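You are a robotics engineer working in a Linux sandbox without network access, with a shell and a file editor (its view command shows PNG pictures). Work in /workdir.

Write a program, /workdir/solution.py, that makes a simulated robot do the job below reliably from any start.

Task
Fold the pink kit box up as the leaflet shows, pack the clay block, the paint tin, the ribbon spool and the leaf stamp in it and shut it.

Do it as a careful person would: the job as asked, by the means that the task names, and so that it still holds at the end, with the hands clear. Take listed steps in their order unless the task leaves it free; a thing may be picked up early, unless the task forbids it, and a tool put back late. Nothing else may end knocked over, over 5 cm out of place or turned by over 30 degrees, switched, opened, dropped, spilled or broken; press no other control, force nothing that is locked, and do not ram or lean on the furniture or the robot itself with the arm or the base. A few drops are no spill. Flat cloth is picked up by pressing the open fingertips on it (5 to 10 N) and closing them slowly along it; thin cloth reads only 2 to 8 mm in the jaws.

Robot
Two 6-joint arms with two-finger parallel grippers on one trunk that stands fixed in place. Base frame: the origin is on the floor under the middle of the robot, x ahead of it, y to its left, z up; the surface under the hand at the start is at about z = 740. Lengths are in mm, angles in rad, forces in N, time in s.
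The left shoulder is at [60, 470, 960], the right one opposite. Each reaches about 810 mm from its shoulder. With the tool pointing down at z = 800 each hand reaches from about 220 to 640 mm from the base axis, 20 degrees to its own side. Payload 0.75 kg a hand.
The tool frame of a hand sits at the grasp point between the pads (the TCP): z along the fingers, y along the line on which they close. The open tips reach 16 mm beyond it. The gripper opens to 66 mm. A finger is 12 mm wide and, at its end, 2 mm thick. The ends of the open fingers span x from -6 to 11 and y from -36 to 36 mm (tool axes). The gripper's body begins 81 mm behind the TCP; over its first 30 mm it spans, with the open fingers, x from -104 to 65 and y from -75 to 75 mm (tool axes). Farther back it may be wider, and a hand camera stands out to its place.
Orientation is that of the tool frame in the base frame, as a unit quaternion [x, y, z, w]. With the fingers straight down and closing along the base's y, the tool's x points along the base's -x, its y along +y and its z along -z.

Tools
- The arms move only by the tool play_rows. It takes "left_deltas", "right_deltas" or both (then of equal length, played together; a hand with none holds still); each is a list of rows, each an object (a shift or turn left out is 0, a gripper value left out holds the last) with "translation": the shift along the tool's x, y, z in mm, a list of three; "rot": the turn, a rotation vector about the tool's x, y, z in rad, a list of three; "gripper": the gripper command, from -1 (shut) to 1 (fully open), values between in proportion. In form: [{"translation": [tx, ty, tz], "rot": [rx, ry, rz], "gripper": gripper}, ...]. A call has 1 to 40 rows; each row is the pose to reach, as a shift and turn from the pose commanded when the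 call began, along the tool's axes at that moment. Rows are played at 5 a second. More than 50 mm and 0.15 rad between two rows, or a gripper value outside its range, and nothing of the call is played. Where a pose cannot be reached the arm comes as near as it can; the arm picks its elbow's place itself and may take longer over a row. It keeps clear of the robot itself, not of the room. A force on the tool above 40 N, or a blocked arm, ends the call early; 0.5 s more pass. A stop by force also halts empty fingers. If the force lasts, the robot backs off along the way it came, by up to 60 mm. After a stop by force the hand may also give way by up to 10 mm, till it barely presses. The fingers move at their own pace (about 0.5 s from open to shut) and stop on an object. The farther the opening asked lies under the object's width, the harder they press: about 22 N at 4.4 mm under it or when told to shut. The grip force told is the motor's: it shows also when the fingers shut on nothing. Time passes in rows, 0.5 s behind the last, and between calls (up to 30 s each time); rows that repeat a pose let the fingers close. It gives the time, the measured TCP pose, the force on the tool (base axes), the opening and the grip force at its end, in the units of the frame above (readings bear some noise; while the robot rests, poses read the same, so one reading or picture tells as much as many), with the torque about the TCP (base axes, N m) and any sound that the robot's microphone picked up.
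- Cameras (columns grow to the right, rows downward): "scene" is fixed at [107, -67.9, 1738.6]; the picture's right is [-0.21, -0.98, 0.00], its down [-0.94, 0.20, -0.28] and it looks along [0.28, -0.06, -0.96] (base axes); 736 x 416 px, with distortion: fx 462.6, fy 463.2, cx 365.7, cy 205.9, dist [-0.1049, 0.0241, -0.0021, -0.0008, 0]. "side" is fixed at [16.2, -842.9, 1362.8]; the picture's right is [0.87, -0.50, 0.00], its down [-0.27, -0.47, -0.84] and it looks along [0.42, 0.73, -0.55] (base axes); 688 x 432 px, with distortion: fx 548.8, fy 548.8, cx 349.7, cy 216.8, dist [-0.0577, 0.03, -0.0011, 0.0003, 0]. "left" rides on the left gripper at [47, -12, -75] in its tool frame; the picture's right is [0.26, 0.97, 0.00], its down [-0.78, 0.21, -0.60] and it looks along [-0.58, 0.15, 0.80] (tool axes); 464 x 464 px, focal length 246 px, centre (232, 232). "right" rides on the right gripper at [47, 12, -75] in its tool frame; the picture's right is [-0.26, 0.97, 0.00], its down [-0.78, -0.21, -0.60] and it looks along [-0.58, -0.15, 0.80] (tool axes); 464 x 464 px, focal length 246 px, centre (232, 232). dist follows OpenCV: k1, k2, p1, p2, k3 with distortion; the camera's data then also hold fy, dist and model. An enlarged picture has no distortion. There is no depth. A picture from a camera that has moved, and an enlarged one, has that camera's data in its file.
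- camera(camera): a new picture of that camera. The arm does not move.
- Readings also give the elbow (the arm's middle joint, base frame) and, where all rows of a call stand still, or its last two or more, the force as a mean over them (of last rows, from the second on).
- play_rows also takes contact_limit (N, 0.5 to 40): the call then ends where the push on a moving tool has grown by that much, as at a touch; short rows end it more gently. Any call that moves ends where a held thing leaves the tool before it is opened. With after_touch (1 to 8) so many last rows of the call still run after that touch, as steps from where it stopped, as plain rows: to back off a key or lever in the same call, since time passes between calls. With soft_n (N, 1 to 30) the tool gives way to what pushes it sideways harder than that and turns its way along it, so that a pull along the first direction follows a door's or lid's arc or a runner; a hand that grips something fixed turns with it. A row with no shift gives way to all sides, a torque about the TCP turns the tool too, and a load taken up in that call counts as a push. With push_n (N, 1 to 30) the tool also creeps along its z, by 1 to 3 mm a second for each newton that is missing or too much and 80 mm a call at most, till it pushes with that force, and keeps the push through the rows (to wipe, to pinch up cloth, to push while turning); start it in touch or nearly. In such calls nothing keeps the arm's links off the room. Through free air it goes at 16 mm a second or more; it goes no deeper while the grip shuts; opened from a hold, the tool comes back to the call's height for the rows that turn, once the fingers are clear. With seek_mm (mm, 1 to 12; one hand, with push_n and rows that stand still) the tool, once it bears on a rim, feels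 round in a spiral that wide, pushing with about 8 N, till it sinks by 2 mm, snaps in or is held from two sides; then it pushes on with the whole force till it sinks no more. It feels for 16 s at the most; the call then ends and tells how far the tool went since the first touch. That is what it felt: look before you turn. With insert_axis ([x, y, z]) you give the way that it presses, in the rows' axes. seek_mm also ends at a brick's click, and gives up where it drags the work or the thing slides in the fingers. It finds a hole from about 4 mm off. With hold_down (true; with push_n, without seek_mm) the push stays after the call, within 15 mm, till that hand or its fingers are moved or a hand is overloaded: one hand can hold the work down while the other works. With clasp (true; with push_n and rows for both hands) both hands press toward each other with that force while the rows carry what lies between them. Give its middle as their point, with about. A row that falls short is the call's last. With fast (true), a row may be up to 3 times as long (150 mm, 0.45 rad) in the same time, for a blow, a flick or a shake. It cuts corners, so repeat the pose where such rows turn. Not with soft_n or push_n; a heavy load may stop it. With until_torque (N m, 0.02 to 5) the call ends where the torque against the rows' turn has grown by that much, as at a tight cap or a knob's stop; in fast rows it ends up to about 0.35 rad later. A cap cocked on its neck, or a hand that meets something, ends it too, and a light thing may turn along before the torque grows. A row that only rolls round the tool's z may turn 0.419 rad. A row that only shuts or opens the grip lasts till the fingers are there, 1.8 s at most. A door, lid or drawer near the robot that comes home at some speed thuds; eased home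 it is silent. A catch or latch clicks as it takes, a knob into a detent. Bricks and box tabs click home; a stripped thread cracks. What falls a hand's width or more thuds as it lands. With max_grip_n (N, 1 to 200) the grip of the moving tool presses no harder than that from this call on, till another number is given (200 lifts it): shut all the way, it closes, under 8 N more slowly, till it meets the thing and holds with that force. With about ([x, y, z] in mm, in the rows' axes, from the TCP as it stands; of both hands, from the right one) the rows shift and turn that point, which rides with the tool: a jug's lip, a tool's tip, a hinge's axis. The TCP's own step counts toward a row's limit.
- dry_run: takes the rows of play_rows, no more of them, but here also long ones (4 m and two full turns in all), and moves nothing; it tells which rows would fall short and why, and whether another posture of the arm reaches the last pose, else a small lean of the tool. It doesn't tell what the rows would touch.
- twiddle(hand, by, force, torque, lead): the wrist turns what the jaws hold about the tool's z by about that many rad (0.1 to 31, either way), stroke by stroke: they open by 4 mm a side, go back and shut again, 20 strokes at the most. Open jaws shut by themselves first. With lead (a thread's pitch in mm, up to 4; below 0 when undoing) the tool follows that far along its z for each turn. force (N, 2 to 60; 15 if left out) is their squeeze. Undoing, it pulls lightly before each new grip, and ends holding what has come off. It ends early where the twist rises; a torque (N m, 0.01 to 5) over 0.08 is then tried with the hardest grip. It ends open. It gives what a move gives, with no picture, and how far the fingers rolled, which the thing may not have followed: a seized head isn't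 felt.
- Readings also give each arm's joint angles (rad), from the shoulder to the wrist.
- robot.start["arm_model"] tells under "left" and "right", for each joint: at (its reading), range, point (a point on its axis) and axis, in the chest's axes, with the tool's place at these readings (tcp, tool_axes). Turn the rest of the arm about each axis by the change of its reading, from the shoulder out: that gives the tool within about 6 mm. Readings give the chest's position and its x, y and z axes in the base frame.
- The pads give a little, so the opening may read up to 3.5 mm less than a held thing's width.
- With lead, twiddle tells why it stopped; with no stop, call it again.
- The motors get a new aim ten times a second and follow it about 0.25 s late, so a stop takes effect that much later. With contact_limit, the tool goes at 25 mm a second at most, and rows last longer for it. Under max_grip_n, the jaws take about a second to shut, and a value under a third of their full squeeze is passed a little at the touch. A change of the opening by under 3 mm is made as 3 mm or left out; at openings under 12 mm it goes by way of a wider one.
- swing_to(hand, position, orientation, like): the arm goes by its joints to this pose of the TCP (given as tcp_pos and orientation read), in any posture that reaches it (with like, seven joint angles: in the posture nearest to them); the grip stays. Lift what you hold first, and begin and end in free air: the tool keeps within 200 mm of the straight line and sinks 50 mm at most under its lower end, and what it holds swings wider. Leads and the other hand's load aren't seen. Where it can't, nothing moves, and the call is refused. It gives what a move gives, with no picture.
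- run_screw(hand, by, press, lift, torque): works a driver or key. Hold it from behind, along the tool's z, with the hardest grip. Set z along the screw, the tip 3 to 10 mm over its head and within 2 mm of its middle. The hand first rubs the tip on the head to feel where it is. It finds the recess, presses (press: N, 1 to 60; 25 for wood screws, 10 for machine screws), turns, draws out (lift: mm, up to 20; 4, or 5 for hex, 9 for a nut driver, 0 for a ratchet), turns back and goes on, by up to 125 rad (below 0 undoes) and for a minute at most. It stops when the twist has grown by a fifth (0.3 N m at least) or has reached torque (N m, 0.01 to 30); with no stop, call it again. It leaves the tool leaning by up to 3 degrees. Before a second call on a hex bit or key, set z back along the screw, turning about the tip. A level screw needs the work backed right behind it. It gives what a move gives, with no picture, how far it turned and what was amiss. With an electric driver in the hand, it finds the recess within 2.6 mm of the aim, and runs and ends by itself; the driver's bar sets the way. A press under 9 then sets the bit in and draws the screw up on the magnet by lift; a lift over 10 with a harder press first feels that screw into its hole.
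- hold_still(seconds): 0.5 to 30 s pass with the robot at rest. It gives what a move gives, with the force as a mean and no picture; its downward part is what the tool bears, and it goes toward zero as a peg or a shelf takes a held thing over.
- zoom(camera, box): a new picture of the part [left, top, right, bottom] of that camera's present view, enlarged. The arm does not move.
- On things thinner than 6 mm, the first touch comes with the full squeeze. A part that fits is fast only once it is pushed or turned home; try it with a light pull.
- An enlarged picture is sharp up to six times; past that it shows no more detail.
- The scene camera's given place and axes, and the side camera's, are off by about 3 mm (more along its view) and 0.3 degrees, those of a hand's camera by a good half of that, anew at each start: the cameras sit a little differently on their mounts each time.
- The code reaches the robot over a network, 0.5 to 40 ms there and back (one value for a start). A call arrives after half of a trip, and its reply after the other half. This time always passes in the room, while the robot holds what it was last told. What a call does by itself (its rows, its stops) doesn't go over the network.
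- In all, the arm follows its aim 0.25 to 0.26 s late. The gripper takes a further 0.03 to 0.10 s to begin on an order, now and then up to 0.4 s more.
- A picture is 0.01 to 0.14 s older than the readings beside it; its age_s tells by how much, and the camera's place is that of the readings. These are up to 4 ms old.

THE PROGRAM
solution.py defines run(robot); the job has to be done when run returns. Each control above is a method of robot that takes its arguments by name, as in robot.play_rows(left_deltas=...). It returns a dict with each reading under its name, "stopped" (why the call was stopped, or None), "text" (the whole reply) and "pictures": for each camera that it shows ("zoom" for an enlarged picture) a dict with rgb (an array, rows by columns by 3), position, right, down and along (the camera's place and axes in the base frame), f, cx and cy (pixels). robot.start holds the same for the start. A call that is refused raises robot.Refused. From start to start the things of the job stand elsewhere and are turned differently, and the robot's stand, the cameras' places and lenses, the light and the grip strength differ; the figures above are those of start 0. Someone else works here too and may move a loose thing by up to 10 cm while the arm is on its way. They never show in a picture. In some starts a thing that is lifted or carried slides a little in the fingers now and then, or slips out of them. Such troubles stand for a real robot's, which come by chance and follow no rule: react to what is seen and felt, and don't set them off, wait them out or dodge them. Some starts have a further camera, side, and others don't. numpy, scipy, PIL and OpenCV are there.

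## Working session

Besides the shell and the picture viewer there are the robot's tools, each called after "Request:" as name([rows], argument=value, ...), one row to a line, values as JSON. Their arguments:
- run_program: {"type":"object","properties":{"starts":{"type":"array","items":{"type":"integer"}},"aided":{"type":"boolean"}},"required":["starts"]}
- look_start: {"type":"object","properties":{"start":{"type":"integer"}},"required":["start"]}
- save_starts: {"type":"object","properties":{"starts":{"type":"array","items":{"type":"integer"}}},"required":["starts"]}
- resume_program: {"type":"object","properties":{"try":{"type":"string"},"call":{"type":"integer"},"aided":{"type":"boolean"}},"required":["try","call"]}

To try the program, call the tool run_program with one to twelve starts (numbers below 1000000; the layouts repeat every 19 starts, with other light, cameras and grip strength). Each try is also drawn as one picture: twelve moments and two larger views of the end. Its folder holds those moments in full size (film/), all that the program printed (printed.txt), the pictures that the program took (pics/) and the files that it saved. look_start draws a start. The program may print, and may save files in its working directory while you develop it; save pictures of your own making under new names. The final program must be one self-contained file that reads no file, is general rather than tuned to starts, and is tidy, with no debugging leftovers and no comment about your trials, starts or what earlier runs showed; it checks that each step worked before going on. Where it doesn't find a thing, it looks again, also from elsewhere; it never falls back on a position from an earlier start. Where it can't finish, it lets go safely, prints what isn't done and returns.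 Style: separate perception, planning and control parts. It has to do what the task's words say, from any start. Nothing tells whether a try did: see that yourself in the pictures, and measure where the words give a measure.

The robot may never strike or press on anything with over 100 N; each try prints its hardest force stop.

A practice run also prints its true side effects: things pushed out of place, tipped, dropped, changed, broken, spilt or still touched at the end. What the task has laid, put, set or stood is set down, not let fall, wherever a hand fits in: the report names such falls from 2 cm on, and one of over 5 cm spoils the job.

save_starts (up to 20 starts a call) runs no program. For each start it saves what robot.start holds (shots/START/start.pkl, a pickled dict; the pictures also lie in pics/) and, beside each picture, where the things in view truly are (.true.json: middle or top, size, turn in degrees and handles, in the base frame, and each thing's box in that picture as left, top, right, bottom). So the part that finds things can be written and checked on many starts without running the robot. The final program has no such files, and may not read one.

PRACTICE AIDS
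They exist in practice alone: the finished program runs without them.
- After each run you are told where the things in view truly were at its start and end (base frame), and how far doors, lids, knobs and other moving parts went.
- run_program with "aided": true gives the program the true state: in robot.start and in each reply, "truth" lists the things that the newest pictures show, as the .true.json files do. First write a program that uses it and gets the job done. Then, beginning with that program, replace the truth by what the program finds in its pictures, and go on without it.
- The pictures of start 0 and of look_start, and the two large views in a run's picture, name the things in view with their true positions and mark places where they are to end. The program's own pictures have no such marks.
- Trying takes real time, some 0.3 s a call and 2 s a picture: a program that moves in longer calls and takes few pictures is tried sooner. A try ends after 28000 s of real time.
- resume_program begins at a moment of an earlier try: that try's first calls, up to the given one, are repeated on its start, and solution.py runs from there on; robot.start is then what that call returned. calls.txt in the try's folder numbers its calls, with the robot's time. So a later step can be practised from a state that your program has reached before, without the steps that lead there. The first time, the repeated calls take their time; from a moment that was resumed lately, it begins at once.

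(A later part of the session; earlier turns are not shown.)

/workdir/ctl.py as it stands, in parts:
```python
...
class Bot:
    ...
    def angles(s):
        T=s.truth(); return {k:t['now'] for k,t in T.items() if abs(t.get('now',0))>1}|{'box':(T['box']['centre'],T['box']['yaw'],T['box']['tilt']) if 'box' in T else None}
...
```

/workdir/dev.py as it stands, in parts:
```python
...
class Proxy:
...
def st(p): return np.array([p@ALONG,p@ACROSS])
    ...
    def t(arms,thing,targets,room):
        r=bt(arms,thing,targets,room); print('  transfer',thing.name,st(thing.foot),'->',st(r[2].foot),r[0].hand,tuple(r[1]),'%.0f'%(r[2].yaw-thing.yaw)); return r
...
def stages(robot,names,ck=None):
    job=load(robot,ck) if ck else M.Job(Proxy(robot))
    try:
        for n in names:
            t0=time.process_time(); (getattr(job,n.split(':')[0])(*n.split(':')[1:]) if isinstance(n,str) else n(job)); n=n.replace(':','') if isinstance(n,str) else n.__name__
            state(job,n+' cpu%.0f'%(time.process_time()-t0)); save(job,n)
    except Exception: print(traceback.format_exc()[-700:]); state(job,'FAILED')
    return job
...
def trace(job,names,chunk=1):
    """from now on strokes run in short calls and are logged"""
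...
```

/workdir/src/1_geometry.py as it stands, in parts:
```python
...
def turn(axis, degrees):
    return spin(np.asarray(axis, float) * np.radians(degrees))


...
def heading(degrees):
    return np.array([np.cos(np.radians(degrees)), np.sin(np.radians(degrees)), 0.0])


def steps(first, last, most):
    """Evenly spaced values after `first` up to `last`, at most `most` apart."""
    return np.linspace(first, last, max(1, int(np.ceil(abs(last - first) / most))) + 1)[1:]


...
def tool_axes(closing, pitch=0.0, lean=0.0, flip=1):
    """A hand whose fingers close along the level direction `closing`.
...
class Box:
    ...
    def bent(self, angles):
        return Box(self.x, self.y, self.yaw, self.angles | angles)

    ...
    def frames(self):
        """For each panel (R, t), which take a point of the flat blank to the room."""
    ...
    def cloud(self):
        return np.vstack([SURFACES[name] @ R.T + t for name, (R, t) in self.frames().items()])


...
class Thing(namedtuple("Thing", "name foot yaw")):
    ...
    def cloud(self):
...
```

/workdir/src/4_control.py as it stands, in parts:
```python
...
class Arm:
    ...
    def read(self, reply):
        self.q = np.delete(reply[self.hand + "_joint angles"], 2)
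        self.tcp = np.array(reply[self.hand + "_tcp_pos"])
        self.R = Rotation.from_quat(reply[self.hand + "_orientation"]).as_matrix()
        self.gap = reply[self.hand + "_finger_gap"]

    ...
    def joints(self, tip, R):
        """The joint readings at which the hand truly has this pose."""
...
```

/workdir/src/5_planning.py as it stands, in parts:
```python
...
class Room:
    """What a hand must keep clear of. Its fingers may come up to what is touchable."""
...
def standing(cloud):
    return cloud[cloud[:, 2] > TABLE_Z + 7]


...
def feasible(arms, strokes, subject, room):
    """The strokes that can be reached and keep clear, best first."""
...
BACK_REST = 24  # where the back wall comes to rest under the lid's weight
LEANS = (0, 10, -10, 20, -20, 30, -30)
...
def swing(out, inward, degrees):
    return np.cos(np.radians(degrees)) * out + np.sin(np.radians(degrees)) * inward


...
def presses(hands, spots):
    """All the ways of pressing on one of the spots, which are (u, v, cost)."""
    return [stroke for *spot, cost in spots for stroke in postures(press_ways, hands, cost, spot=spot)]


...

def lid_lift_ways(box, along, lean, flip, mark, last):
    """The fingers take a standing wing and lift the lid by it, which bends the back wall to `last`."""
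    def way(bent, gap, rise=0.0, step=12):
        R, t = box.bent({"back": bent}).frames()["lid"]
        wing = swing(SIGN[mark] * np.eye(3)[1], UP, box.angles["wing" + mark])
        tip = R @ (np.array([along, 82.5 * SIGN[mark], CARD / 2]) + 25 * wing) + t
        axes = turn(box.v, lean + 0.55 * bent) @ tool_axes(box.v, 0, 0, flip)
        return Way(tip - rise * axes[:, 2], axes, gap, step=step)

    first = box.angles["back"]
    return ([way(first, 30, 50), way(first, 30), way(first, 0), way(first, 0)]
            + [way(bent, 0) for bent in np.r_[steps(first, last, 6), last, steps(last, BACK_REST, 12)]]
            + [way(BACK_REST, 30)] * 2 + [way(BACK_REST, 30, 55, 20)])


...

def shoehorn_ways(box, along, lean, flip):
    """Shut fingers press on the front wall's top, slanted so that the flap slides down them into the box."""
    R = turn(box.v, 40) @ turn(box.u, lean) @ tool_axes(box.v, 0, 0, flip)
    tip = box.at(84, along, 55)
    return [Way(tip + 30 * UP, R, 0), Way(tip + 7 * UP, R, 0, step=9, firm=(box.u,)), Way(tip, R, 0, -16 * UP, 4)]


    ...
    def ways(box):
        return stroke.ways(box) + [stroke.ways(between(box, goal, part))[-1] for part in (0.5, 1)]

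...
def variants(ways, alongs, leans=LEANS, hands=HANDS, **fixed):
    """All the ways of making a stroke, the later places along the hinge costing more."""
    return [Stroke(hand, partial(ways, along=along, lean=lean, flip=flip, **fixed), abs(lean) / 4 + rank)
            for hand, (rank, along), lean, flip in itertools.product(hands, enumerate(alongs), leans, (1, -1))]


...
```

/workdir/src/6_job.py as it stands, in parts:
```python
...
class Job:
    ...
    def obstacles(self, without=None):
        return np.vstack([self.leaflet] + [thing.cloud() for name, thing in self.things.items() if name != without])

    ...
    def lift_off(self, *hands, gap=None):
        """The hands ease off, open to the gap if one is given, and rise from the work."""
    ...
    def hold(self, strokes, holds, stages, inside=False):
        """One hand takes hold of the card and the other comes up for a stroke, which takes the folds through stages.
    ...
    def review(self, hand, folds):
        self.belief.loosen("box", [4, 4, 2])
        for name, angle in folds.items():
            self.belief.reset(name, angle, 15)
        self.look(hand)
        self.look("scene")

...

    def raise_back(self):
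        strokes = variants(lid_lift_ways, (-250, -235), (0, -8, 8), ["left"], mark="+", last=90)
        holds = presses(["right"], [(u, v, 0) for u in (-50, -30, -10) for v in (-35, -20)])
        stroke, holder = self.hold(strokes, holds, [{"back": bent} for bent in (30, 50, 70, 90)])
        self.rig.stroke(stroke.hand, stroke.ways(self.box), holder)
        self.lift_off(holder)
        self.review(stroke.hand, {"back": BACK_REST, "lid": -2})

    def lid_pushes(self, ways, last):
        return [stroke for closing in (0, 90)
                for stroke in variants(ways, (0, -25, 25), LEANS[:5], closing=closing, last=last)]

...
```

```bash
cd /workdir; cat src/1_geometry.py; cat dev.py; cat tmp/dryck.py
```

```text
"""Fold the pink kit box, pack the four things in it and shut it.

Parts: geometry (arms, hands, box), perception, control, planning, the job.
Lengths are in mm and forces in N; hinge angles and leans are in degrees.
"""
import copy
import itertools
from collections import namedtuple
from functools import partial

import cv2
import numpy as np
from scipy import ndimage
from scipy.spatial import cKDTree
from scipy.spatial.distance import cdist
from scipy.spatial.transform import Rotation

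# ======================================================================== geometry

UP = np.array([0.0, 0.0, 1.0])
NO_FORCE = np.zeros(3)
TABLE_Z = 740.0
ALONG, ACROSS = np.array([[1.0, 1.0, 0.0], [1.0, -1.0, 0.0]]) / np.sqrt(2)  # the table's own axes
TABLE_EDGE, WALL = 145.0, 628.0  # across the table to its left edge, and along it to the wall behind
CHEST = 170.0                    # how far the robot's chest plate stands out over the table
LEAFLET_LEAN = np.radians(25)
HANDS = ("left", "right")
OTHER = {"left": "right", "right": "left"}


class Trouble(Exception):
    """A step did not work."""


class Slipped(Trouble):
    """What was between the fingers has left them."""


def unit(v):
    v = np.asarray(v, float)
    return v / np.linalg.norm(v)


def spin(rotvec):
    return cv2.Rodrigues(np.asarray(rotvec, float))[0]


def turn(axis, degrees):
    return spin(np.asarray(axis, float) * np.radians(degrees))


def rotvec(R):
    return Rotation.from_matrix(R).as_rotvec()


def heading(degrees):
    return np.array([np.cos(np.radians(degrees)), np.sin(np.radians(degrees)), 0.0])


def steps(first, last, most):
    """Evenly spaced values after `first` up to `last`, at most `most` apart."""
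    return np.linspace(first, last, max(1, int(np.ceil(abs(last - first) / most))) + 1)[1:]


def on_table(along, across, height=0.0):
    return along * ALONG + across * ACROSS + (TABLE_Z + height) * UP


# ---- arms: shoulder swivel, shoulder, elbow and a three-axis wrist

SHOULDER = {"left": np.array([60.0, 470.0, 960.0]), "right": np.array([60.0, -470.0, 960.0])}
MIRROR = {"left": -1.0, "right": 1.0}
UPPER_ARM = np.array([59.55, 0.0, 300.0])
FOREARM, WRIST_TO_TCP = 300.0, 200.0
TOOL_IN_FLANGE = np.array([[0.0, 0.0, 1.0], [0.0, 1.0, 0.0], [-1.0, 0.0, 0.0]])
JOINT_LOW = np.array([-3.0, -1.75, 0.45, -2.6, 0.2, -2.95])
JOINT_HIGH = np.array([3.0, 1.17, 3.0, 2.6, 2.1, 2.95])
TIP = np.array([3.0, 0.0, 16.0])  # midway between the fingertips, in tool axes
OPEN = 66.0

Posture = namedtuple("Posture", "tcp R jacobian elbow wrist")


def forward(hand, q):
    m, shoulder = MIRROR[hand], SHOULDER[hand]
    R1 = spin([0, 0, m * q[0]])
    R2 = R1 @ spin([0, q[1], 0])
    R3 = R2 @ spin([0, q[2] - np.pi / 2, 0])
    R4 = R3 @ spin([m * q[3], 0, 0])
    R5 = R4 @ spin([0, q[4], 0])
    R = R5 @ spin([m * q[5], 0, 0]) @ TOOL_IN_FLANGE
    elbow = shoulder + R2 @ UPPER_ARM
    wrist = elbow + FOREARM * R3[:, 0]
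    tcp = wrist + WRIST_TO_TCP * R[:, 2]
    axes = np.array([m * UP, R1[:, 1], R1[:, 1], m * R3[:, 0], R4[:, 1], m * R5[:, 0]])
    arms = tcp - np.array([shoulder, shoulder, elbow, wrist, wrist, wrist])
    return Posture(tcp, R, np.vstack([np.cross(axes, arms).T, axes.T]), elbow, wrist)


def inverse(hand, tcp, R):
    """The elbow-up joint angles for a pose of the tool, or None beyond reach."""
    m, upper = MIRROR[hand], np.linalg.norm(UPPER_ARM)
    bend = np.arctan2(UPPER_ARM[0], UPPER_ARM[2])
    d = tcp - WRIST_TO_TCP * R[:, 2] - SHOULDER[hand]
    span, swivel = np.linalg.norm(d), np.arctan2(d[1], d[0])
    if not 50 < span < upper + FOREARM:
        return None
    q2 = (np.arctan2(np.hypot(d[0], d[1]), d[2]) - bend
          - np.arccos((upper ** 2 + span ** 2 - FOREARM ** 2) / (2 * upper * span)))
    q3 = np.pi + bend - np.arccos((upper ** 2 + FOREARM ** 2 - span ** 2) / (2 * upper * FOREARM))
    M = (spin([0, 0, swivel]) @ spin([0, q2 + q3 - np.pi / 2, 0])).T @ R @ TOOL_IN_FLANGE.T
    return np.array([m * swivel, q2, q3, m * np.arctan2(M[1, 0], -M[2, 0]),
                     np.arccos(np.clip(M[0, 0], -1, 1)), m * np.arctan2(M[0, 1], M[0, 2])])


def comfortable(q):
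    return q is not None and bool(np.all(q > JOINT_LOW) and np.all(q < JOINT_HIGH))


def tool_axes(closing, pitch=0.0, lean=0.0, flip=1):
    """A hand whose fingers close along the level direction `closing`.

    Pitch makes the fingers point that way, lean tips them about the closing line,
    and flip chooses the side of the hand camera.
    """
    side = np.cross(closing, UP)
    y = turn(side, pitch) @ closing
    z = turn(y, lean) @ turn(side, pitch) @ -UP
    return np.column_stack([np.cross(flip * y, z), flip * y, z])


# ---- the hand and forearm as spheres (x, y, z, radius), for keeping clear of things

FINGER_BALLS = np.array([[3, 1.5, 12, 4], [3, 4, 0, 7], [2, 8, -18, 12], [13, 14, -42, 14],
                         [-13, 14, -42, 14], [14, 14, -62, 14], [-14, 14, -62, 14]], float)
BODY_BALLS = np.array([[0, -54, -90, 25], [0, -20, -92, 28], [0, 20, -92, 28], [0, 54, -90, 25],
                       [47, 0, -84, 22], [-45, 0, -112, 24], [-82, 0, -115, 30],
                       [0, 0, -125, 40], [0, 0, -165, 38], [0, 0, -200, 42]], float)


def balls(hand, q, gap):
    """Centres and radii of the spheres; the fingers' come first."""
    posture = forward(hand, q)
    finger = FINGER_BALLS + [0, gap / 2, 0, 0]
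    local = np.vstack([finger, finger * [1, -1, 1, 1], BODY_BALLS])
    forearm = np.linspace(posture.wrist, posture.elbow, 7)[1:]
    return (np.vstack([posture.tcp + local[:, :3] @ posture.R.T, forearm]),
            np.r_[local[:, 3], np.full(len(forearm), 38.0)])


# ---- the box. In its own axes u runs to the front wall and v to the left of that.

CARD = 2.8
SIGN = {"+": 1, "-": -1}  # marks the panels on the left and on the right
Panel = namedtuple("Panel", "parent hinge outward outline")


def box_panels():
    def across(half):
        return half + [(u, -v) for u, v in half[::-1]]

    def panel(parent, hinge, outward, outline):
        return Panel(parent, np.array([*hinge, CARD / 2]), np.array([*outward, 0.0]), np.array(outline, float))

    panels = {
        "base": panel(None, (0, 0), (1, 0), across([(91.5, 86.5), (-91.5, 86.5)])),
        "front": panel("base", (91.5, 0), (1, 0), across([(140, 88), (98, 88), (91.5, 86.5)])),
        "top": panel("front", (140, 0), (1, 0), across([(147, 84.5), (140, 84.5)])),
        "inner": panel("top", (147, 0), (1, 0), across([(193, 29.5), (196, 31.5), (196, 62), (193, 64),
                                                        (193, 81), (147, 84)])),
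        "back": panel("base", (-91.5, 0), (-1, 0), across([(-91.5, 86.5), (-140, 86.5)])),
        "lid": panel("back", (-140, 0), (-1, 0), across([(-140, 83), (-312.5, 83)])),
        "flap": panel("lid", (-312.5, 0), (-1, 0), across([(-312.5, 80), (-352.5, 68)])),
    }
    pairs = [
        ("side", "base", (0, 86.5), (0, 1), [(-88.5, 86.5), (88.5, 86.5), (88.5, 134.5), (-88.5, 134.5)]),
        ("front ear", "side", (88.5, 110), (1, 0),
         [(88.5, 90), (148.5, 90), (148.5, 123), (128, 133), (88.5, 133)]),
        ("back ear", "side", (-88.5, 110), (-1, 0),
         [(-88.5, 90), (-88.5, 133), (-123.5, 133), (-143.5, 123), (-143.5, 90)]),
        ("wing", "lid", (-226, 82.5), (0, 1), [(-146, 82.5), (-147, 91), (-152, 99), (-162, 108), (-176, 117),
                                               (-190, 123.5), (-290, 124), (-306, 82.5)]),
    ]
    for (name, parent, hinge, outward, outline), (mark, sign) in itertools.product(pairs, SIGN.items()):
        panels[name + mark] = panel(parent + mark if parent == "side" else parent, np.multiply(hinge, (1, sign)),
                                    np.multiply(outward, (1, sign)), np.multiply(outline, (1, sign)))
    return panels


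PANELS = box_panels()


class Box:
    """Where the box lies and how far each crease is bent."""

    def __init__(self, x, y, yaw, angles=None):
        self.x, self.y, self.yaw = x, y, yaw
        self.angles = {name: 0.0 for name in PANELS} | (angles or {})
        self.R = turn(UP, yaw)
        self.origin = np.array([x, y, TABLE_Z])
        self.u, self.v = self.R[:, 0], self.R[:, 1]

    def bent(self, angles):
        return Box(self.x, self.y, self.yaw, self.angles | angles)

    def moved(self, x, y, yaw):
        return Box(x, y, yaw, self.angles)

    def at(self, u, v, z=0.0):
        return self.origin + self.R @ [u, v, z]

    def local(self, points):
        return (points - self.origin) @ self.R

    def frames(self):
        """For each panel (R, t), which take a point of the flat blank to the room."""
        frames = {}
        for name, panel in PANELS.items():
            R, t = frames.get(panel.parent, (self.R, self.origin))
            bend = turn([panel.outward[1], -panel.outward[0], 0], self.angles[name])
            frames[name] = (R @ bend, t + R @ (panel.hinge - bend @ panel.hinge))
        return frames

    def outlines(self):
        return {name: np.c_[PANELS[name].outline, np.full(len(PANELS[name].outline), CARD / 2)] @ R.T + t
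                for name, (R, t) in self.frames().items()}

    def crease(self, name):
        """The middle of a panel's hinge, the way out of it when flat, and the way that it folds."""
        panel = PANELS[name]
        R, t = self.frames()[panel.parent]
        return R @ panel.hinge + t, R @ panel.outward, R[:, 2]

    def cloud(self):
        return np.vstack([SURFACES[name] @ R.T + t for name, (R, t) in self.frames().items()])


def box_on_table(along, across, yaw, folds=None):
    return Box(*on_table(along, across)[:2], yaw, folds)


def twist_to(box, goal):
    return (goal.yaw - box.yaw + 180) % 360 - 180


def between(box, goal, part):
    return box.moved(*(box.origin + part * (goal.origin - box.origin))[:2], box.yaw + part * twist_to(box, goal))


def surface_samples(outline, spacing=9.0):
    low, high = outline.min(0), outline.max(0)
    grid = itertools.product(*(np.r_[a, steps(a, b, spacing)] for a, b in zip(low, high)))
    polygon = outline.astype(np.float32)
    return np.array([(u, v, CARD / 2) for u, v in grid if cv2.pointPolygonTest(polygon, (u, v), True) > -4])


SURFACES = {name: surface_samples(panel.outline) for name, panel in PANELS.items()}

# ---- the things to pack: size, the grip that each takes, and its top as patches of colour.
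# A patch is (shape, length, width, sideways offset, colour as a multiple of the table's).

WHITE, BLUE, YELLOW = (2.3, 2.0, 2.3), (0.72, 0.8, 1.4), (2.4, 1.7, 0.3)
Kind = namedtuple("Kind", "size round grip patches")
KINDS = {
    "clay block": Kind((75, 50, 18), False, 7, [("box", 75, 50, 0, WHITE), ("box", 75, 9, 20.5, BLUE)]),
    "paint tin": Kind((46, 46, 19), True, 12, [("oval", 46, 46, 0, BLUE), ("oval", 35, 35, 0, WHITE)]),
    "ribbon spool": Kind((52, 52, 18), True, 8, [("oval", 52, 52, 0, WHITE), ("oval", 48, 48, 0, YELLOW)]),
    "leaf stamp": Kind((50, 34, 19), False, 12, [("box", 50, 34, 0, (2.0, 1.55, 1.3)),
                                                 ("oval", 37, 20, 0, (0.9, 1.2, 0.85))]),
}


class Thing(namedtuple("Thing", "name foot yaw")):
    """One of the things to pack; foot is the middle of its underside."""

    @property
    def kind(self):
        return KINDS[self.name]

    def cloud(self):
        length, width, height = self.kind.size
        angles = np.linspace(0, 2 * np.pi, 32, endpoint=False)
        rim = np.c_[np.cos(angles), np.sin(angles)]
        if not self.kind.round:
            rim /= np.abs(rim).max(1, keepdims=True)
        local = np.vstack([np.c_[rim * scale * [length / 2, width / 2], np.full(len(rim), z)]
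                           for scale, z in ((1, 3), (1, height / 2), (1, height), (0.5, height))])
        return self.foot + local @ turn(UP, self.yaw).T
"""development harness: runs stages of the job from src/, with checkpoints and comparisons with the truth"""
import glob,pickle,copy,os,sys,time,traceback,types
M=types.ModuleType('job'); sys.modules['job']=M
exec(compile(''.join(open(f).read() for f in sorted(glob.glob('/workdir/src/[1-9]*.py'))),'ALL','exec'),M.__dict__)
globals().update({k:v for k,v in M.__dict__.items() if not k.startswith('__')})
np.set_printoptions(precision=1,suppress=True,linewidth=220)
TN={'side-':'left side','side+':'right side','front ear-':'left front ear','front ear+':'right front ear','back ear-':'left back ear','back ear+':'right back ear','front':'front wall','top':'wall top','inner':'inner wall','back':'back wall','lid':'lid','wing-':'left lid wing','wing+':'right lid wing','flap':'lid flap'}
class Proxy:
    def __init__(s,r,n=0): s.r=r; s.n=n; s.start=r.start; s.Refused=r.Refused; s.truth={}; s.time=0; s.note(r.start); s.log=open('log.txt','a')
    def note(s,rep):
        for t in rep.get('truth') or []: s.truth[t['name']]=t
        s.time=rep.get('time',s.time); s.last=rep
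    def __getattr__(s,k):
        def f(*a,**kw):
            s.n+=1; rep=getattr(s.r,k)(*a,**kw); s.note(rep)
            for l in rep.get('text','').split('\n'):
                if 'sound' in l.lower() or 'click' in l.lower(): print('   [%d] %s'%(s.n,l[:110]))
            return rep
        return f
def L(*a): print(*a,file=open('log.txt','a'))
def st(p): return np.array([p@ALONG,p@ACROSS])
def tr(r,k): return r.truth.get('pink kit box '+TN.get(k,'-'),{}).get('now',np.nan)
SEEN={}
def state(job,tag=''):
    r=job.rig.robot; b=job.box; t=r.truth.get('pink kit box'); e=''
    if t: e='err %s'%np.r_[b.origin[:2]-t['centre'][:2],(b.yaw+90-t['yaw']+180)%360-180]
    print(tag,'#%d t=%.0f'%(r.n,r.time),'box',st(b.origin),'%.1f'%b.yaw,e,' '.join('%s=%.0f/%.0f'%(k.replace(' ear','E'),a,tr(r,k)) for k,a in b.angles.items() if (abs(a)>1 or abs(tr(r,k))>2) and (abs(a-SEEN.get(k,(0,0))[0])>2 or abs(tr(r,k)-SEEN.get(k,(0,0))[1])>2)))
    SEEN.update({k:(a,tr(r,k)) for k,a in b.angles.items()})
def save(job,name):
    r=job.rig.robot; job.rig.robot=None; pickle.dump((job,r.n),open(f'ck_{name}.pkl','wb')); job.rig.robot=r
def load(robot,path):
    job,n=pickle.load(open(path,'rb')); job.rig.robot=Proxy(robot,n); job.rig.__dict__.setdefault('clicks',0); SEEN.update({k:(a,np.nan) for k,a in job.box.angles.items()}); return job
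def hook():
    obs=M.Belief.observe
    def observe(s,shot):
        f=obs(s,shot); L('look',shot.camera,f.matched,round(f.share,2),f.values[:3],np.degrees(f.values[3:6]),f.values[6:]); 
        if not f.good: print('  poor fit',shot.camera,f.matched,round(f.share,2))
        return f
    M.Belief.observe=observe
    play=M.Rig.play
    def p(s,paths,**k):
        try: play(s,paths,**k)
        except M.Trouble as e: L('T STOP',str(e)[:150]); raise
        finally: L('#%d'%s.robot.n,*['%s n=%d tip %s z%.1f miss %s gap %.1f'%(h,len(r),st(s.arms[h].tip),s.arms[h].tip[2]-740,s.arms[h].tip-s.arms[h].goal.tip,s.arms[h].gap) for h,r in paths.items()],' '.join('%s=%.0f'%(k.replace(' ear','E'),tr(s.robot,k)) for k in TN if abs(tr(s.robot,k))>2))
    M.Rig.play=p
    bp=M.best_pair
    def b(f,s):
        L('plans',len(f),len(s)); r=bp(f,s); L('pair',*[(x.hand,getattr(x.ways,'keywords',None)) for x in r]); return r
    M.best_pair=b
    bt=M.best_transfer
    def t(arms,thing,targets,room):
        r=bt(arms,thing,targets,room); print('  transfer',thing.name,st(thing.foot),'->',st(r[2].foot),r[0].hand,tuple(r[1]),'%.0f'%(r[2].yaw-thing.yaw)); return r
    M.best_transfer=t
    ft=M.find_thing
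    def f(v,name,*a):
        r=ft(v,name,*a); L('thing',name,st(r[0].foot),r[0].yaw,'%.2f'%r[1]); return r
    M.find_thing=f
hook()
def stages(robot,names,ck=None):
    job=load(robot,ck) if ck else M.Job(Proxy(robot))
    try:
        for n in names:
            t0=time.process_time(); (getattr(job,n.split(':')[0])(*n.split(':')[1:]) if isinstance(n,str) else n(job)); n=n.replace(':','') if isinstance(n,str) else n.__name__
            state(job,n+' cpu%.0f'%(time.process_time()-t0)); save(job,n)
    except Exception: print(traceback.format_exc()[-700:]); state(job,'FAILED')
    return job
def why(job,strokes,subject,room):
    for s in strokes:
        ways=s.ways(subject); k=getattr(s.ways,'keywords',{})
        try: rows=[Row(job.arms[s.hand].joints(w.tip,w.R),w.gap,NO_FORCE) for w in ways]
        except Trouble: continue
        q=np.array([r.q for r in rows]); sl=np.minimum(q-JOINT_LOW,JOINT_HIGH-q); i,j=np.unravel_index(sl.argmin(),sl.shape)
        c,r=job.arms[s.hand].spheres(rows); f=FINGERS
        parts=dict(chest=np.maximum(c[...,0]-CHEST,c[...,2]-880)-15-r,wall=WALL-8-c@ALONG-r,fing=room.for_fingers.query(c[:,:f])[0]-r[:,:f],body=room.for_body.query(c[:,f:])[0]-r[:,f:]-6,table=c[:,f:,2]-740-r[:,f:]-6)
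        print(s.hand,{a:b for a,b in k.items() if a not in('size','name','last')},'slack %.2f way%d q%d'%(sl.min(),i,j+1),' '.join('%s %.0f@%d,%d'%(n,p.min(),*np.unravel_index(p.argmin(),p.shape)) for n,p in parts.items() if p.min()<20))
def trace(job,names,chunk=1):
    """from now on strokes run in short calls and are logged"""
    r=job.rig.robot; stroke=M.Rig.stroke.__wrapped__ if hasattr(M.Rig.stroke,'__wrapped__') else M.Rig.stroke; play=M.Rig.play; ctx={}
    def s(rig,hand,ways,holder_=None):
        holder=holder_ or OTHER[hand]
        ctx.update(hand=hand,holder=holder,box=job.box,c0=np.array(r.truth['pink kit box']['centre']),h0=rig.arms[holder].tip,y0=r.truth['pink kit box']['yaw'])
        def p(rig,paths,**k):
            for i in range(0,len(paths[hand]),chunk):
                play(rig,{h:x[i:i+chunk] for h,x in paths.items()},**k); A=rig.arms[hand]; b=ctx['box']; t=r.truth['pink kit box']
                I=lambda v:','.join('%d'%round(x) for x in v); L('T at',I(b.local(A.tip)),'push',I(A.goal.push@b.R),'lag',I((A.goal.tip-A.tip)@b.R),'gap %.0f/%.0f'%(A.aim.gap,A.gap),'|',' '.join('%.0f'%tr(r,n) for n in names),'| box',I((t['centre']-ctx['c0'])@b.R),'%.0f'%(t['yaw']-ctx['y0']),'F %.0f %.0f'%tuple(np.linalg.norm(r.last[h+'_wrist_force']) for h in (hand,holder)))
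                if ctx.get('joints') or getattr(M,'JOINTS',0): L('J q',np.round(1000*A.q).astype(int),'err',np.round(1000*(A.q-A.aim.q)).astype(int),'load',np.round(1000*(A.loaded-A.aim.q)).astype(int),'lead',np.round(1000*A.lead).astype(int),'F',np.array(r.last[hand+'_wrist_force'])@b.R)
        M.Rig.play=p
        try: stroke(rig,hand,ways,holder_)
        finally: M.Rig.play=play
    s.__wrapped__=stroke; M.Rig.stroke=s
def untrace(job): M.Rig.stroke=M.Rig.stroke.__wrapped__
"""plan stages offline from a checkpoint: dryck.py ck stages"""
import sys,os; sys.path.insert(0,'/workdir/tmp'); ck=os.path.abspath(sys.argv[1]); os.chdir('/tmp')
from fake import Fake
exec(open('/workdir/dev.py').read())
f=Fake(2); open('log.txt','w')
def look(s,cam): s.box_known=True; return None,True
M.GAP_SLACK=99; M.Job.look=look; M.Job.note_things=lambda *a:None
M.find_thing=lambda v,n,*a:(J[0].things[n],1); J=[]
def put(job):
    J.append(job)
    for h,A in job.arms.items(): P=forward(h,A.loaded+A.lead); f.cmd[h]=(P.tcp,P.R)
    if len(sys.argv)>3: exec(sys.argv[3])
stages(f,[put]+sys.argv[2].split(','),ck)
```

```bash
cd /workdir; cat src/4_control.py
```

```text
# ========================================================================= control

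STIFFNESS = np.array([190, 350, 280, 65, 120, 50.0])  # of the joints, N m / rad
BRACING = 0.5                                        # the share of a push that the other hand takes
LOAD_FRICTION = 0.7                                  # the share of a load by which a lifting shoulder's friction grows
MOST_LEAD = 15.0                                     # how far a hand aims beyond its way at the most
ROW_SHIFT, ROW_TURN = 42.0, 0.13                     # the most that one row moves

# A place for the fingertips, with the force that they are to exert there, the row length on the
# way to it, the directions in which they must truly get there, and those in which they feel for
# the work. A Row is the same in joint angles.
Way = namedtuple("Way", "tip R gap push step firm feel", defaults=(NO_FORCE, ROW_SHIFT, (), ()))
EVERY_WAY = tuple(np.eye(3))
Row = namedtuple("Row", "q gap push planted", defaults=(False,))


def friction_band(q):
    """How far each joint's command must lead it, when moving back and when moving forth."""
    reach = UPPER_ARM[0] * np.cos(q[1]) + UPPER_ARM[2] * np.sin(q[1]) + FOREARM * np.sin(q[1] + q[2])
    return (np.array([-4, -9 - 0.077 * reach, -16, -5, -6.5, -6]) / 1000,
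            np.array([3, -4, 3.5, 5, 6.5, 6]) / 1000)


class Arm:
    """One arm: its readings, their errors, and the commands that make up for soft joints."""

    def __init__(self, hand, belief, reply):
        self.hand, self.belief = hand, belief
        self.read(reply)
        self.aim = Row(self.q, OPEN, NO_FORCE)
        self.lose_track()

    def read(self, reply):
        self.q = np.delete(reply[self.hand + "_joint angles"], 2)
        self.tcp = np.array(reply[self.hand + "_tcp_pos"])
        self.R = Rotation.from_quat(reply[self.hand + "_orientation"]).as_matrix()
        self.gap = reply[self.hand + "_finger_gap"]

    def lose_track(self):
        """A stop has set the command to about where the arm reads."""
        self.loaded, self.lead = self.q, np.zeros(6)
        self.aim = Row(self.q, self.aim.gap, NO_FORCE)
        self.tracked = False

    def corrected(self, q, tcp, R):
        error = self.belief.hand_error(self.hand, q)
        R = spin(error[3:]) @ R
        return tcp + error[:3] + R @ TIP, R

    @property
    def tip(self):
        """Where the fingertips truly are."""
        return self.corrected(self.q, self.tcp, self.R)[0]

    @property
    def goal(self):
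        """Where the fingertips were last sent."""
        return Way(*self.corrected(self.aim.q, *forward(self.hand, self.aim.q)[:2]), self.aim.gap, self.aim.push)

    def joints(self, tip, R):
        """The joint readings at which the hand truly has this pose."""
        q = inverse(self.hand, tip - R @ TIP, R)
        for _ in range(2):
            if q is not None:
                error = self.belief.hand_error(self.hand, q)
                q = inverse(self.hand, tip - R @ TIP - error[:3], spin(-error[3:]) @ R)
        if q is None:
            raise Trouble(f"the {self.hand} hand cannot reach {np.round(tip)}")
        return q

    def spheres(self, rows):
        """Centres and radii of the spheres that hold the hand and forearm, for each row."""
        faults = self.belief.mean[self.belief.index[self.hand]]
        centres, radii = zip(*(balls(self.hand, row.q + faults[:6], row.gap) for row in rows))
        return np.array(centres) + faults[8:11], np.array(radii)

    def line(self, ways, start=None):
        """Rows that lead the fingertips along straight lines through the ways."""
        rows, last = [], start or self.goal
        for way in ways:
            twist = rotvec(last.R.T @ way.R)
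            count = int(max(1, np.ceil(np.linalg.norm(way.tip - last.tip) / way.step),
                            np.ceil(np.linalg.norm(twist) / ROW_TURN), np.ceil(abs(way.gap - last.gap) / 22),
                            np.ceil(np.linalg.norm(way.push - last.push) / 5)))
            for part in np.arange(1, count + 1) / count:
                q = self.joints(last.tip + part * (way.tip - last.tip), last.R @ spin(part * twist))
                rows.append(Row(q, last.gap + part * (way.gap - last.gap), last.push + part * (way.push - last.push)))
            last = way
        return rows

    def sweep(self, start, end, gap):
        """Rows that turn all joints evenly from one posture to another."""
        poses = [forward(self.hand, q) for q in np.linspace(start, end, 9)]
        pace = max(max(np.linalg.norm(b.tcp - a.tcp) / ROW_SHIFT, np.linalg.norm(rotvec(a.R.T @ b.R)) / ROW_TURN)
                   for a, b in zip(poses, poses[1:]))
        return [Row(q, gap, NO_FORCE) for q in np.linspace(start, end, int(8 * pace) + 2)[1:]]

    def commands(self, rows):
        """Joint commands, with the gap as a seventh value, led by what friction and the push will cost."""
        commands = [np.r_[self.loaded + self.lead, self.aim.gap]]
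        for row in rows:
            posture = forward(self.hand, row.q)
            wrench = np.r_[row.push, np.cross(posture.R @ TIP, row.push)]
            loaded = row.q + posture.jacobian.T @ wrench / 1000 / STIFFNESS
            low, high = friction_band(row.q)
            low[1] = min(low[1] + LOAD_FRICTION * (loaded[1] - row.q[1]), high[1] - 0.01)
            moving = np.clip((loaded - self.loaded) / 0.002, -1, 1) * (not row.planted)
            self.lead = np.clip(self.lead + np.abs(moving) * (np.where(moving > 0, high, low) - self.lead), low, high)
            self.aim, self.loaded = row, loaded
            commands.append(np.r_[loaded + self.lead, row.gap])
        return np.array(commands)

    def strides(self, commands):
        """The step between each two commands, as a share of the longest row allowed."""
        poses = [forward(self.hand, command) for command in commands]
        return [max(np.linalg.norm(b.tcp - a.tcp) / 48, np.linalg.norm(rotvec(a.R.T @ b.R)) / 0.144)
                for a, b in zip(poses, poses[1:])]

    def deltas(self, commands):
        """All commands after the first, as rows for play_rows."""
        origin, *poses = (forward(self.hand, command) for command in commands)
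        return [{"translation": (origin.R.T @ (pose.tcp - origin.tcp)).tolist(),
                 "rot": rotvec(origin.R.T @ pose.R).tolist(),
                 "gripper": float(np.clip(2 * command[6] / OPEN - 1, -1, 1))}
                for pose, command in zip(poses, commands[1:])]


class Rig:
    """Both arms and the cameras."""

    def __init__(self, robot, belief):
        self.robot = robot
        self.arms = {hand: Arm(hand, belief, robot.start) for hand in HANDS}
        self.clicks = 0

    def take(self, reply):
        self.clicks += sum(line.count("click") for line in reply["text"].splitlines() if line.startswith("heard"))
        for arm in self.arms.values():
            arm.read(reply)
        return reply

    def play(self, paths, **options):
        """Play rows for one hand or both."""
        count = max(map(len, paths.values()))
        commands = {hand: self.arms[hand].commands(rows + rows[-1:] * (count - len(rows)))
                    for hand, rows in paths.items()}
        splits = np.ceil(np.max([self.arms[hand].strides(commands[hand]) for hand in paths], 0) + 1e-6)
        moments = np.concatenate([[0]] + [steps(i, i + 1, 1 / split + 1e-9) for i, split in enumerate(splits)])
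        for first in range(0, len(moments) - 1, 40):
            deltas = {hand + "_deltas": self.arms[hand].deltas(np.column_stack(
                [np.interp(moments[first:first + 41], range(count + 1), column) for column in commands[hand].T]))
                for hand in paths}
            try:
                reply = self.take(self.robot.play_rows(**deltas, **options))
                fault = reply["stopped"] or ("out of reach" in reply["text"] and "a pose was out of reach")
            except self.robot.Refused as refusal:
                fault = str(refusal)
            if fault:
                for hand in paths:
                    self.arms[hand].lose_track()
                raise (Slipped if "left the tool" in fault else Trouble)(f"a move ended early: {fault}")

    def move(self, ways, **options):
        """Lead the fingertips of one hand or both along straight lines."""
        self.play({hand: self.arms[hand].line(path) for hand, path in ways.items()}, **options)

    def stroke(self, hand, ways, holder=None):
        """One hand makes a stroke while the other, if it holds the work down, braces against it.

        The hand aims beyond its firm ways by as much as it takes to get there.
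        """
        arm, bracing = self.arms[hand], self.arms[holder or OTHER[hand]]
        hold, held_at = bracing.aim._replace(push=bracing.aim.push * UP, planted=True), bracing.tip
        lead, beyond = np.zeros(3), np.zeros(3)

        def send(path):
            rows = arm.line([way._replace(tip=way.tip + beyond + lead * bool(way.firm)) for way in path])
            holding = [hold._replace(push=hold.push - BRACING * row.push * [1, 1, 0]) for row in rows]
            self.play({hand: rows, holder: holding} if holder else {hand: rows})

        while ways:
            count = next((i + 1 for i, way in enumerate(ways) if way.firm or way.feel), len(ways))
            path, last, ways = ways[:count], ways[count - 1], ways[count:]
            lead = lead * (count == 1)
            for _ in range(3):
                try:
                    send(path)
                except Slipped:
                    if count > 1:
                        raise
                    continue
                miss = last.tip + beyond + (bracing.tip - held_at) * [1, 1, 0] - arm.tip
                miss = sum((axis * (miss @ axis) for axis in last.firm), np.zeros(3))
                lead, path = np.clip(lead + 0.6 * np.clip(miss, -8, 8), -MOST_LEAD, MOST_LEAD), [last]
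                if np.linalg.norm(miss) < (4 if ways and ways[0].firm else 2.5):
                    break
            for direction in last.feel:
                beyond, held_at = direction * np.clip((arm.tip - last.tip) @ direction, 0, 7), bracing.tip

    def regain_track(self, hand):
        """Give the arm an absolute command, from which later rows can be reckoned. Needs free air."""
        arm = self.arms[hand]
        low, high = friction_band(arm.q)
        q = arm.q + (low + high) / 2
        pose = forward(hand, q)
        self.take(self.robot.swing_to(hand=hand, position=pose.tcp.tolist(),
                                      orientation=Rotation.from_matrix(pose.R).as_quat().tolist(),
                                      like=np.insert(q, 2, 0.0).tolist()))
        arm.lead = np.clip(q - arm.q, low, high)
        arm.loaded = q - arm.lead
        arm.aim, arm.tracked = Row(arm.loaded, arm.aim.gap, NO_FORCE), True

    def shoot(self, camera):
        view = View(self.robot.camera(camera=camera)["pictures"][camera])
        if camera in HANDS:
            return Shot(camera, view, self.arms[camera].q, self.arms[camera].tcp)
        return Shot(camera, view, None, view.origin)
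```

```bash
cd /workdir; cat > tmp/w1.py <<'E'
box=job.box
stages_=[{"back": b} for b in (30,50,70,90)]
clouds=[box.bent(s).cloud() for s in [{}]+stages_]
up=standing(np.vstack(clouds))
room=Room(np.vstack([job.obstacles(),up]))
print({n:st(t.foot) for n,t in job.things.items()})
for u in (-50,-20,10,40):
  for v in (-50,-30,0,30):
    hs=presses(["right"],[(u,v,0)])
    n=0
    for s in hs:
        try: [job.arms[s.hand].joints(w.tip,w.R) for w in s.ways(box)]; n+=1
        except Trouble: pass
    print(u,v,n,len(feasible(job.arms,hs,box,room)),len(feasible(job.arms,hs,box,Room(job.obstacles()))))
E
python3 tmp/dryck.py runs/045_start2/ck_fold_back_ear+.pkl go_home "exec(open('/workdir/tmp/w1.py').read())"
```

```text
{'paint tin': array([247.9, 532. ]), 'clay block': array([547.7, 188.4]), 'ribbon spool': array([118.5, 531.3]), 'leaf stamp': array([332.7, 508. ])}
-50 -50 51 0 32
-50 -30 51 0 31
-50 0 51 0 32
-50 30 51 0 30
-20 -50 32 0 15
-20 -30 35 0 16
-20 0 37 0 16
-20 30 32 0 16
10 -50 15 0 6
10 -30 16 0 6
10 0 16 0 6
10 30 16 0 6
40 -50 6 0 0
40 -30 6 0 0
40 0 6 0 0
40 30 6 0 0
put cpu3 #376 t=0 box [400.9 308.9] 50.1 err [221.9 170.1   0.1] 
go_home cpu0 #376 t=0 box [400.9 308.9] 50.1 err [221.9 170.1   0.1] 
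```

```bash
cd /workdir; python3 - <<'E'
import re
p='src/5_planning.py'; s=open(p).read()
a=s.index('def lid_lift_ways'); b=s.index('def shoehorn_ways')
s=s[:a]+'''def lid_lift_ways(box, along, lean, flip, last):
    """The fingers take the right-hand wing by its corner and lift the lid by it, which bends the back wall to `last`."""
    def way(bent, gap, rise=0.0, step=14):
        R, t = box.bent({"back": bent}).frames()["lid"]
        pivot = R @ (np.array([along, -82.5, CARD / 2]) + 28 * swing(-np.eye(3)[1], UP, box.angles["wing-"])) + t
        axes = turn(box.v, lean * min(bent / 60, 1)) @ tool_axes(box.v, 0, 0, flip)
        return Way(pivot + (8 - rise) * axes[:, 2], axes, gap, step=step)

    first = box.angles["back"]
    return ([way(first, 30, 50), way(first, 30), way(first, 0), way(first, 0)]
            + [way(bent, 0) for bent in np.r_[steps(first, last, 6), last, steps(last, BACK_REST, 12)]]
            + [way(BACK_REST, 30)] * 2 + [way(BACK_REST, 30, 55, 20)])


def on_lid(box, back, lid, along, lean, flip, closing, force=4.0):
    """Shut fingers push the lid's end from outside: their flank on its edge while it is low, then their tips on its face."""
    slope = back + lid
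    R, t = box.bent({"back": back, "lid": lid}).frames()["lid"]
    tilt = np.interp(slope, (20, 90, 135, 180), (16, 24, 22, 12))
    axes = turn(box.v, -tilt) @ turn(box.u, lean) @ tool_axes(box.R @ heading(closing), 0, 0, flip)
    touching = max(slope, 90 - tilt + (14 if closing else 20))
    inward, outward = swing(box.u, -UP, touching), swing(box.u, -UP, touching + 90)
    tip = R @ [-314, along, 0] + t + np.interp(slope, (20, 60), (34, 25)) * inward
    return Way(tip + np.abs(outward @ axes[:, :2]) @ [6, 2] * outward, axes, 0, -force * outward, 14)


def lid_ways(box, last, **hand):
    """Shut fingers push the lid from behind: the back wall rises, and then the lid bends over to `last`."""
    back, lid = box.angles["back"], box.angles["lid"]
    bends = [(bent, np.interp(bent, (back, 90), (lid, lid + 10))) for bent in np.r_[back, steps(back, 90, 8)]]
    ways = [on_lid(box, *bend, **hand) for bend in bends + [(90, bent) for bent in steps(lid + 10, last, 6)]]
    behind = ways[0]._replace(tip=ways[0].tip - 22 * box.u, push=NO_FORCE, step=20)
    return [behind._replace(tip=behind.tip + 80 * UP), behind] + ways


'''+s[b:]
open(p,'w').write(s)
p='src/6_job.py'; s=open(p).read()
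a=s.index('    def raise_back'); b=s.index('    def lid_pushes')
s=s[:a]+'''    def raise_back(self):
        strokes = variants(lid_lift_ways, (-276,), (15, 8, 0), ["right"], last=95)
        holds = presses(["left"], [(u, v, 0) for u in (20, 40) for v in (20, 40)])
        stroke, holder = self.hold(strokes, holds, [{"back": bent} for bent in (30, 50, 70, 90)])
        self.rig.stroke(stroke.hand, stroke.ways(self.box), holder)
        self.lift_off(holder)
        self.review(stroke.hand, {"back": BACK_REST, "lid": -2})

'''+s[b:]
s=s.replace("variants(ways, (0, -25, 25), LEANS[:5], closing=closing, last=last)","variants(ways, (0, -25, 25), LEANS, [\"right\"], closing=closing, last=last)")
open(p,'w').write(s)
E
python3 tmp/dryck.py runs/045_start2/ck_fold_back_ear+.pkl tow_pack,raise_back,shut_lid; grep 'plans\|pair' /tmp/log.txt
```

```text
put cpu0 #376 t=0 box [400.9 308.9] 50.1 err [221.9 170.1   0.1] 
tow_pack cpu0 #380 t=12 box [282. 295.] 60.0 err [128.   95.8  10. ] 
raise_back cpu1 #386 t=37 box [282. 295.] 60.0 err [128.   95.8  10. ] back=24/nan
shut_lid cpu1 #393 t=63 box [282. 295.] 60.0 err [128.   95.8  10. ] 
plans 4 116
pair ('right', {'along': -276, 'lean': 0, 'flip': 1, 'last': 95}) ('left', {'closing': 270, 'pitch': 15, 'lean': 0, 'flip': -1, 'spot': [20, 20]})
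plans 20 28
pair ('right', {'along': -25, 'lean': 10, 'flip': -1, 'closing': 90, 'last': 80}) ('left', {'along': 50, 'lean': 0, 'flip': 1})
```

```bash
cd /workdir; cat > solution.py <<'E'
exec(open('/workdir/dev.py').read())
def t(job): trace(job,['back','lid','wing+','wing-','flap'],2)
def run(robot):
    stages(robot,['tow_pack',t,'raise_back','shut_lid'],'/workdir/runs/045_start2/ck_fold_back_ear+.pkl')
E
cat tl.sh
```

```text
grep "${1:-^T\|^look}" $(ls -d /workdir/runs/*${2} | tail -1)/log.txt | sed 's/  */ /g' | cut -c1-${3:-150}
```

Request:
resume_program(try="045_start2", call=376, aided=true)

```text
start 2: the program ran to its end; ended at 649 s after 31 calls; force stops 0; side effects: kit box is still touched; picture: runs/047_start2/film.png
truly, at the start (base frame, mm): pink kit box middle [280.0, -105.0, 741.0], turned 140.0 degrees; clay block middle [487.0, 77.0, 749.0], turned -51.0 degrees; pink kit box inside top [279.0, -106.0, 743.0], turned 140.0 degrees; paint tin middle [531.0, -36.0, 749.0], turned -168.0 degrees; ribbon spool middle [426.0, -257.0, 749.0], turned -105.0 degrees; leaf stamp middle [599.0, -121.0, 749.0], turned -129.0 degrees; leaflet middle [469.0, -500.0, 873.0], turned -143.0 degrees; pink kit box left side middle [364.0, -176.0, 741.0], turned to 0.0 degrees (shut 90.0, open 0.0); pink kit box left back ear middle [290.0, -264.0, 741.0], turned to 0.0 degrees (shut 90.0, open 0.0); pink kit box left front ear middle [440.0, -87.0, 741.0], turned to -0.0 degrees (shut 90.0, open 0.0); pink kit box right front ear middle [271.0, 56.0, 741.0], turned to -0.0 degrees (shut 90.0, open 0.0); pink kit box left lid wing middle [209.0, -345.0, 741.0], turned to 0.0 degrees (shut 90.0, open 0.0); pink kit box front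 wall middle [354.0, -16.0, 741.0], turned to -0.0 degrees (shut 90.0, open 0.0); pink kit box wall top middle [372.0, 4.0, 741.0], turned to -0.0 degrees (shut 90.0, open 0.0); pink kit box inner wall middle [390.0, 25.0, 741.0], turned to 0.0 degrees (shut 90.0, open 0.0); pink kit box right side middle [195.0, -33.0, 741.0], turned to 0.0 degrees (shut 90.0, open 0.0)
truly, at the end (base frame, mm): pink kit box middle [413.0, -5.0, 741.0], turned 152.0 degrees; clay block middle [523.0, 258.0, 749.0], turned 8.0 degrees; pink kit box inside top [412.0, -6.0, 743.0], turned 152.0 degrees; paint tin middle [555.0, -198.0, 749.0], turned -168.0 degrees; ribbon spool middle [463.0, -290.0, 749.0], turned -135.0 degrees; leaf stamp middle [599.0, -121.0, 749.0], turned -129.0 degrees; pink kit box inner wall middle [452.0, 70.0, 766.0], turned to 93.4 degrees (shut 90.0, open 0.0); pink kit box right side middle [336.0, 36.0, 766.0], turned to 88.9 degrees (shut 90.0, open 0.0); pink kit box front wall middle [456.0, 77.0, 766.0], turned to 89.4 degrees (shut 90.0, open 0.0); pink kit box wall top middle [454.0, 74.0, 790.0], turned to 85.7 degrees (shut 90.0, open 0.0); pink kit box left side middle [490.0, -45.0, 766.0], turned to 88.9 degrees (shut 90.0, open 0.0); pink kit box right back ear middle [319.0, -54.0, 766.0], turned to 93.0 degrees (shut 90.0, open 0.0); pink kit box left back ear middle [426.0, -109.0, 766.0], turned to 93.4 degrees (shut 90.0, open 0.0); pink kit box back wall middle [360.0, -105.0, 752.0], turned to 26.6 degrees (shut 90.0, open 0.0); pink kit box left lid wing middle [385.0, -236.0, 802.0], turned to 87.9 degrees (shut 90.0, open 0.0); pink kit box lid middle [311.0, -198.0, 783.0], turned to -13.3 degrees (shut 90.0, open 0.0)
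truly, parts that move: pink kit box left side turns from 90 (shut) to 0 (open) degrees: 0 at the start, 0 to 88.9 on the way, 88.9 at the end; pink kit box left back ear turns from 90 (shut) to 0 (open) degrees: 0 at the start, 0 to 93.4 on the way, 93.4 at the end; pink kit box left front ear turns from 90 (shut) to 0 (open) degrees: -0 at the start, -0 to 89.6 on the way, 89.6 at the end; pink kit box right front ear turns from 90 (shut) to 0 (open) degrees: -0 at the start, -0 to 89.6 on the way, 89.6 at the end; pink kit box left lid wing turns from 90 (shut) to 0 (open) degrees: 0 at the start, 0 to 89.6 on the way, 87.9 at the end; pink kit box front wall turns from 90 (shut) to 0 (open) degrees: -0 at the start, -0 to 89.5 on the way, 89.4 at the end; pink kit box wall top turns from 90 (shut) to 0 (open) degrees: -0 at the start, -0 to 86.6 on the way, 85.7 at the end; pink kit box inner wall turns from 90 (shut) to 0 (open) degrees: 0 at the start, 0 to 94 on the way, 93.4 at the end
tow_pack cpu1 #383 t=620 box [281.5 293.8] 59.8 err [-2.2 -2.7 -0.2] 
t cpu0 #383 t=620 box [281.5 293.8] 59.8 err [-2.2 -2.7 -0.2] 
Traceback (most recent call last):
  File "<string>", line 63, in stages
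  File "ALL", line 1635, in raise_back
  File "<string>", line 88, in s
  File "ALL", line 836, in stroke
  File "ALL", line 828, in send
  File "<string>", line 84, in p
  File "<string>", line 42, in p
  File "ALL", line 810, in play
job.Slipped: a move ended early: stopped in row 2 (right hand): the held thing left the tool; the commanded pose is now the measured one

FAILED #407 t=649 box [281.6 294. ] 59.9 err [-6.  -3.8 -2.1] back=0/27 lid=0/-13 flap=88/71 backE-=88/93
```

```bash
cd /workdir; ./tl.sh
```

```text
look left 403 0.87 [-0.8 -0.1 -0.7] [0. 0. 0.] [ 0.6 0.3 -0.1 -0.1 -1.3 -0.1 0.1 -0. ]
look left 404 0.82 [ 0.1 -0. 0. ] [-0. -0. 0.] [-1. 0.7 -0.3 -0. -0. -0. -0. 0. ]
look scene 457 0.9 [ 0.1 0. -0.1] [ 0. -0. -0.] [-0.2 -0.2 0.1 -0.4 -0. 0. -0.1 -0.3]
look right 278 0.96 [-0.5 0.1 0.2] [ 0.1 0. -0. ] [ 0.2 -0.1 0.1 -0. -0. -2.7 -0. -0.2]
T at -273,-82,60 push 0,0,0 lag -3,-1,-1 gap 30/30 | -0 -0 77 88 88 | box 0,0,0 0 F 3 25
T at -275,-83,35 push 0,0,0 lag -1,0,-1 gap 30/30 | -0 -0 77 88 88 | box 0,0,0 0 F 4 25
T at -276,-84,22 push 0,0,0 lag 0,1,-1 gap 15/15 | -0 -0 77 88 88 | box -1,-1,0 0 F 3 25
T at -276,-83,22 push 0,0,0 lag 0,0,0 gap 0/2 | -0 -0 77 89 88 | box -1,-1,0 0 F 12 24
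T at -273,-83,38 push 0,0,0 lag 1,0,2 gap 0/2 | -0 -2 77 90 88 | box -1,-1,0 0 F 7 27
T at -268,-83,56 push 0,0,0 lag 2,0,2 gap 0/2 | -0 1 77 90 88 | box -1,-1,0 0 F 8 25
T at -260,-83,75 push 0,0,0 lag 2,0,2 gap 0/2 | -0 5 77 89 88 | box -1,-1,0 0 F 8 25
T at -251,-83,91 push 0,0,0 lag 2,0,2 gap 0/2 | -0 8 77 89 88 | box 0,-1,0 0 F 7 24
T at -240,-83,108 push 0,0,0 lag 2,0,1 gap 0/2 | -0 8 77 90 88 | box 0,-1,0 0 F 7 24
T at -227,-83,123 push 0,0,0 lag 2,1,0 gap 0/2 | -0 8 77 90 88 | box 0,-1,0 0 F 9 25
T at -214,-83,135 push 0,0,0 lag 3,1,1 gap 0/2 | -0 9 77 89 88 | box 0,-1,0 0 F 11 24
T at -199,-84,148 push 0,0,0 lag 3,1,1 gap 0/2 | -0 9 77 90 88 | box 0,-1,0 0 F 12 24
T at -183,-84,158 push 0,0,0 lag 4,1,1 gap 0/2 | -0 9 77 89 78 | box 0,-1,0 0 F 11 24
T at -166,-84,167 push 0,0,0 lag 4,1,-1 gap 0/2 | -0 2 77 89 70 | box 0,-1,0 1 F 13 24
T at -149,-85,174 push 0,0,0 lag 6,2,-2 gap 0/2 | -0 -17 77 89 70 | box 1,-1,0 1 F 16 23
T at -131,-87,178 push 0,0,0 lag 7,4,0 gap 0/2 | -0 -30 77 89 70 | box 1,-2,0 1 F 18 23
T at -113,-89,182 push 0,0,0 lag 7,6,-3 gap 0/2 | -0 -25 77 88 70 | box 2,-2,0 2 F 19 23
T at -91,-89,185 push 0,0,0 lag 5,6,-5 gap 0/2 | -0 -18 77 88 70 | box 3,-3,0 2 F 20 24
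T at -72,-89,186 push 0,0,0 lag 5,6,-8 gap 0/2 | -0 -13 77 88 71 | box 3,-3,0 2 F 20 24
T STOP a move ended early: stopped in row 2 (right hand): the held thing left the tool; the commanded pose is now the measured one
```

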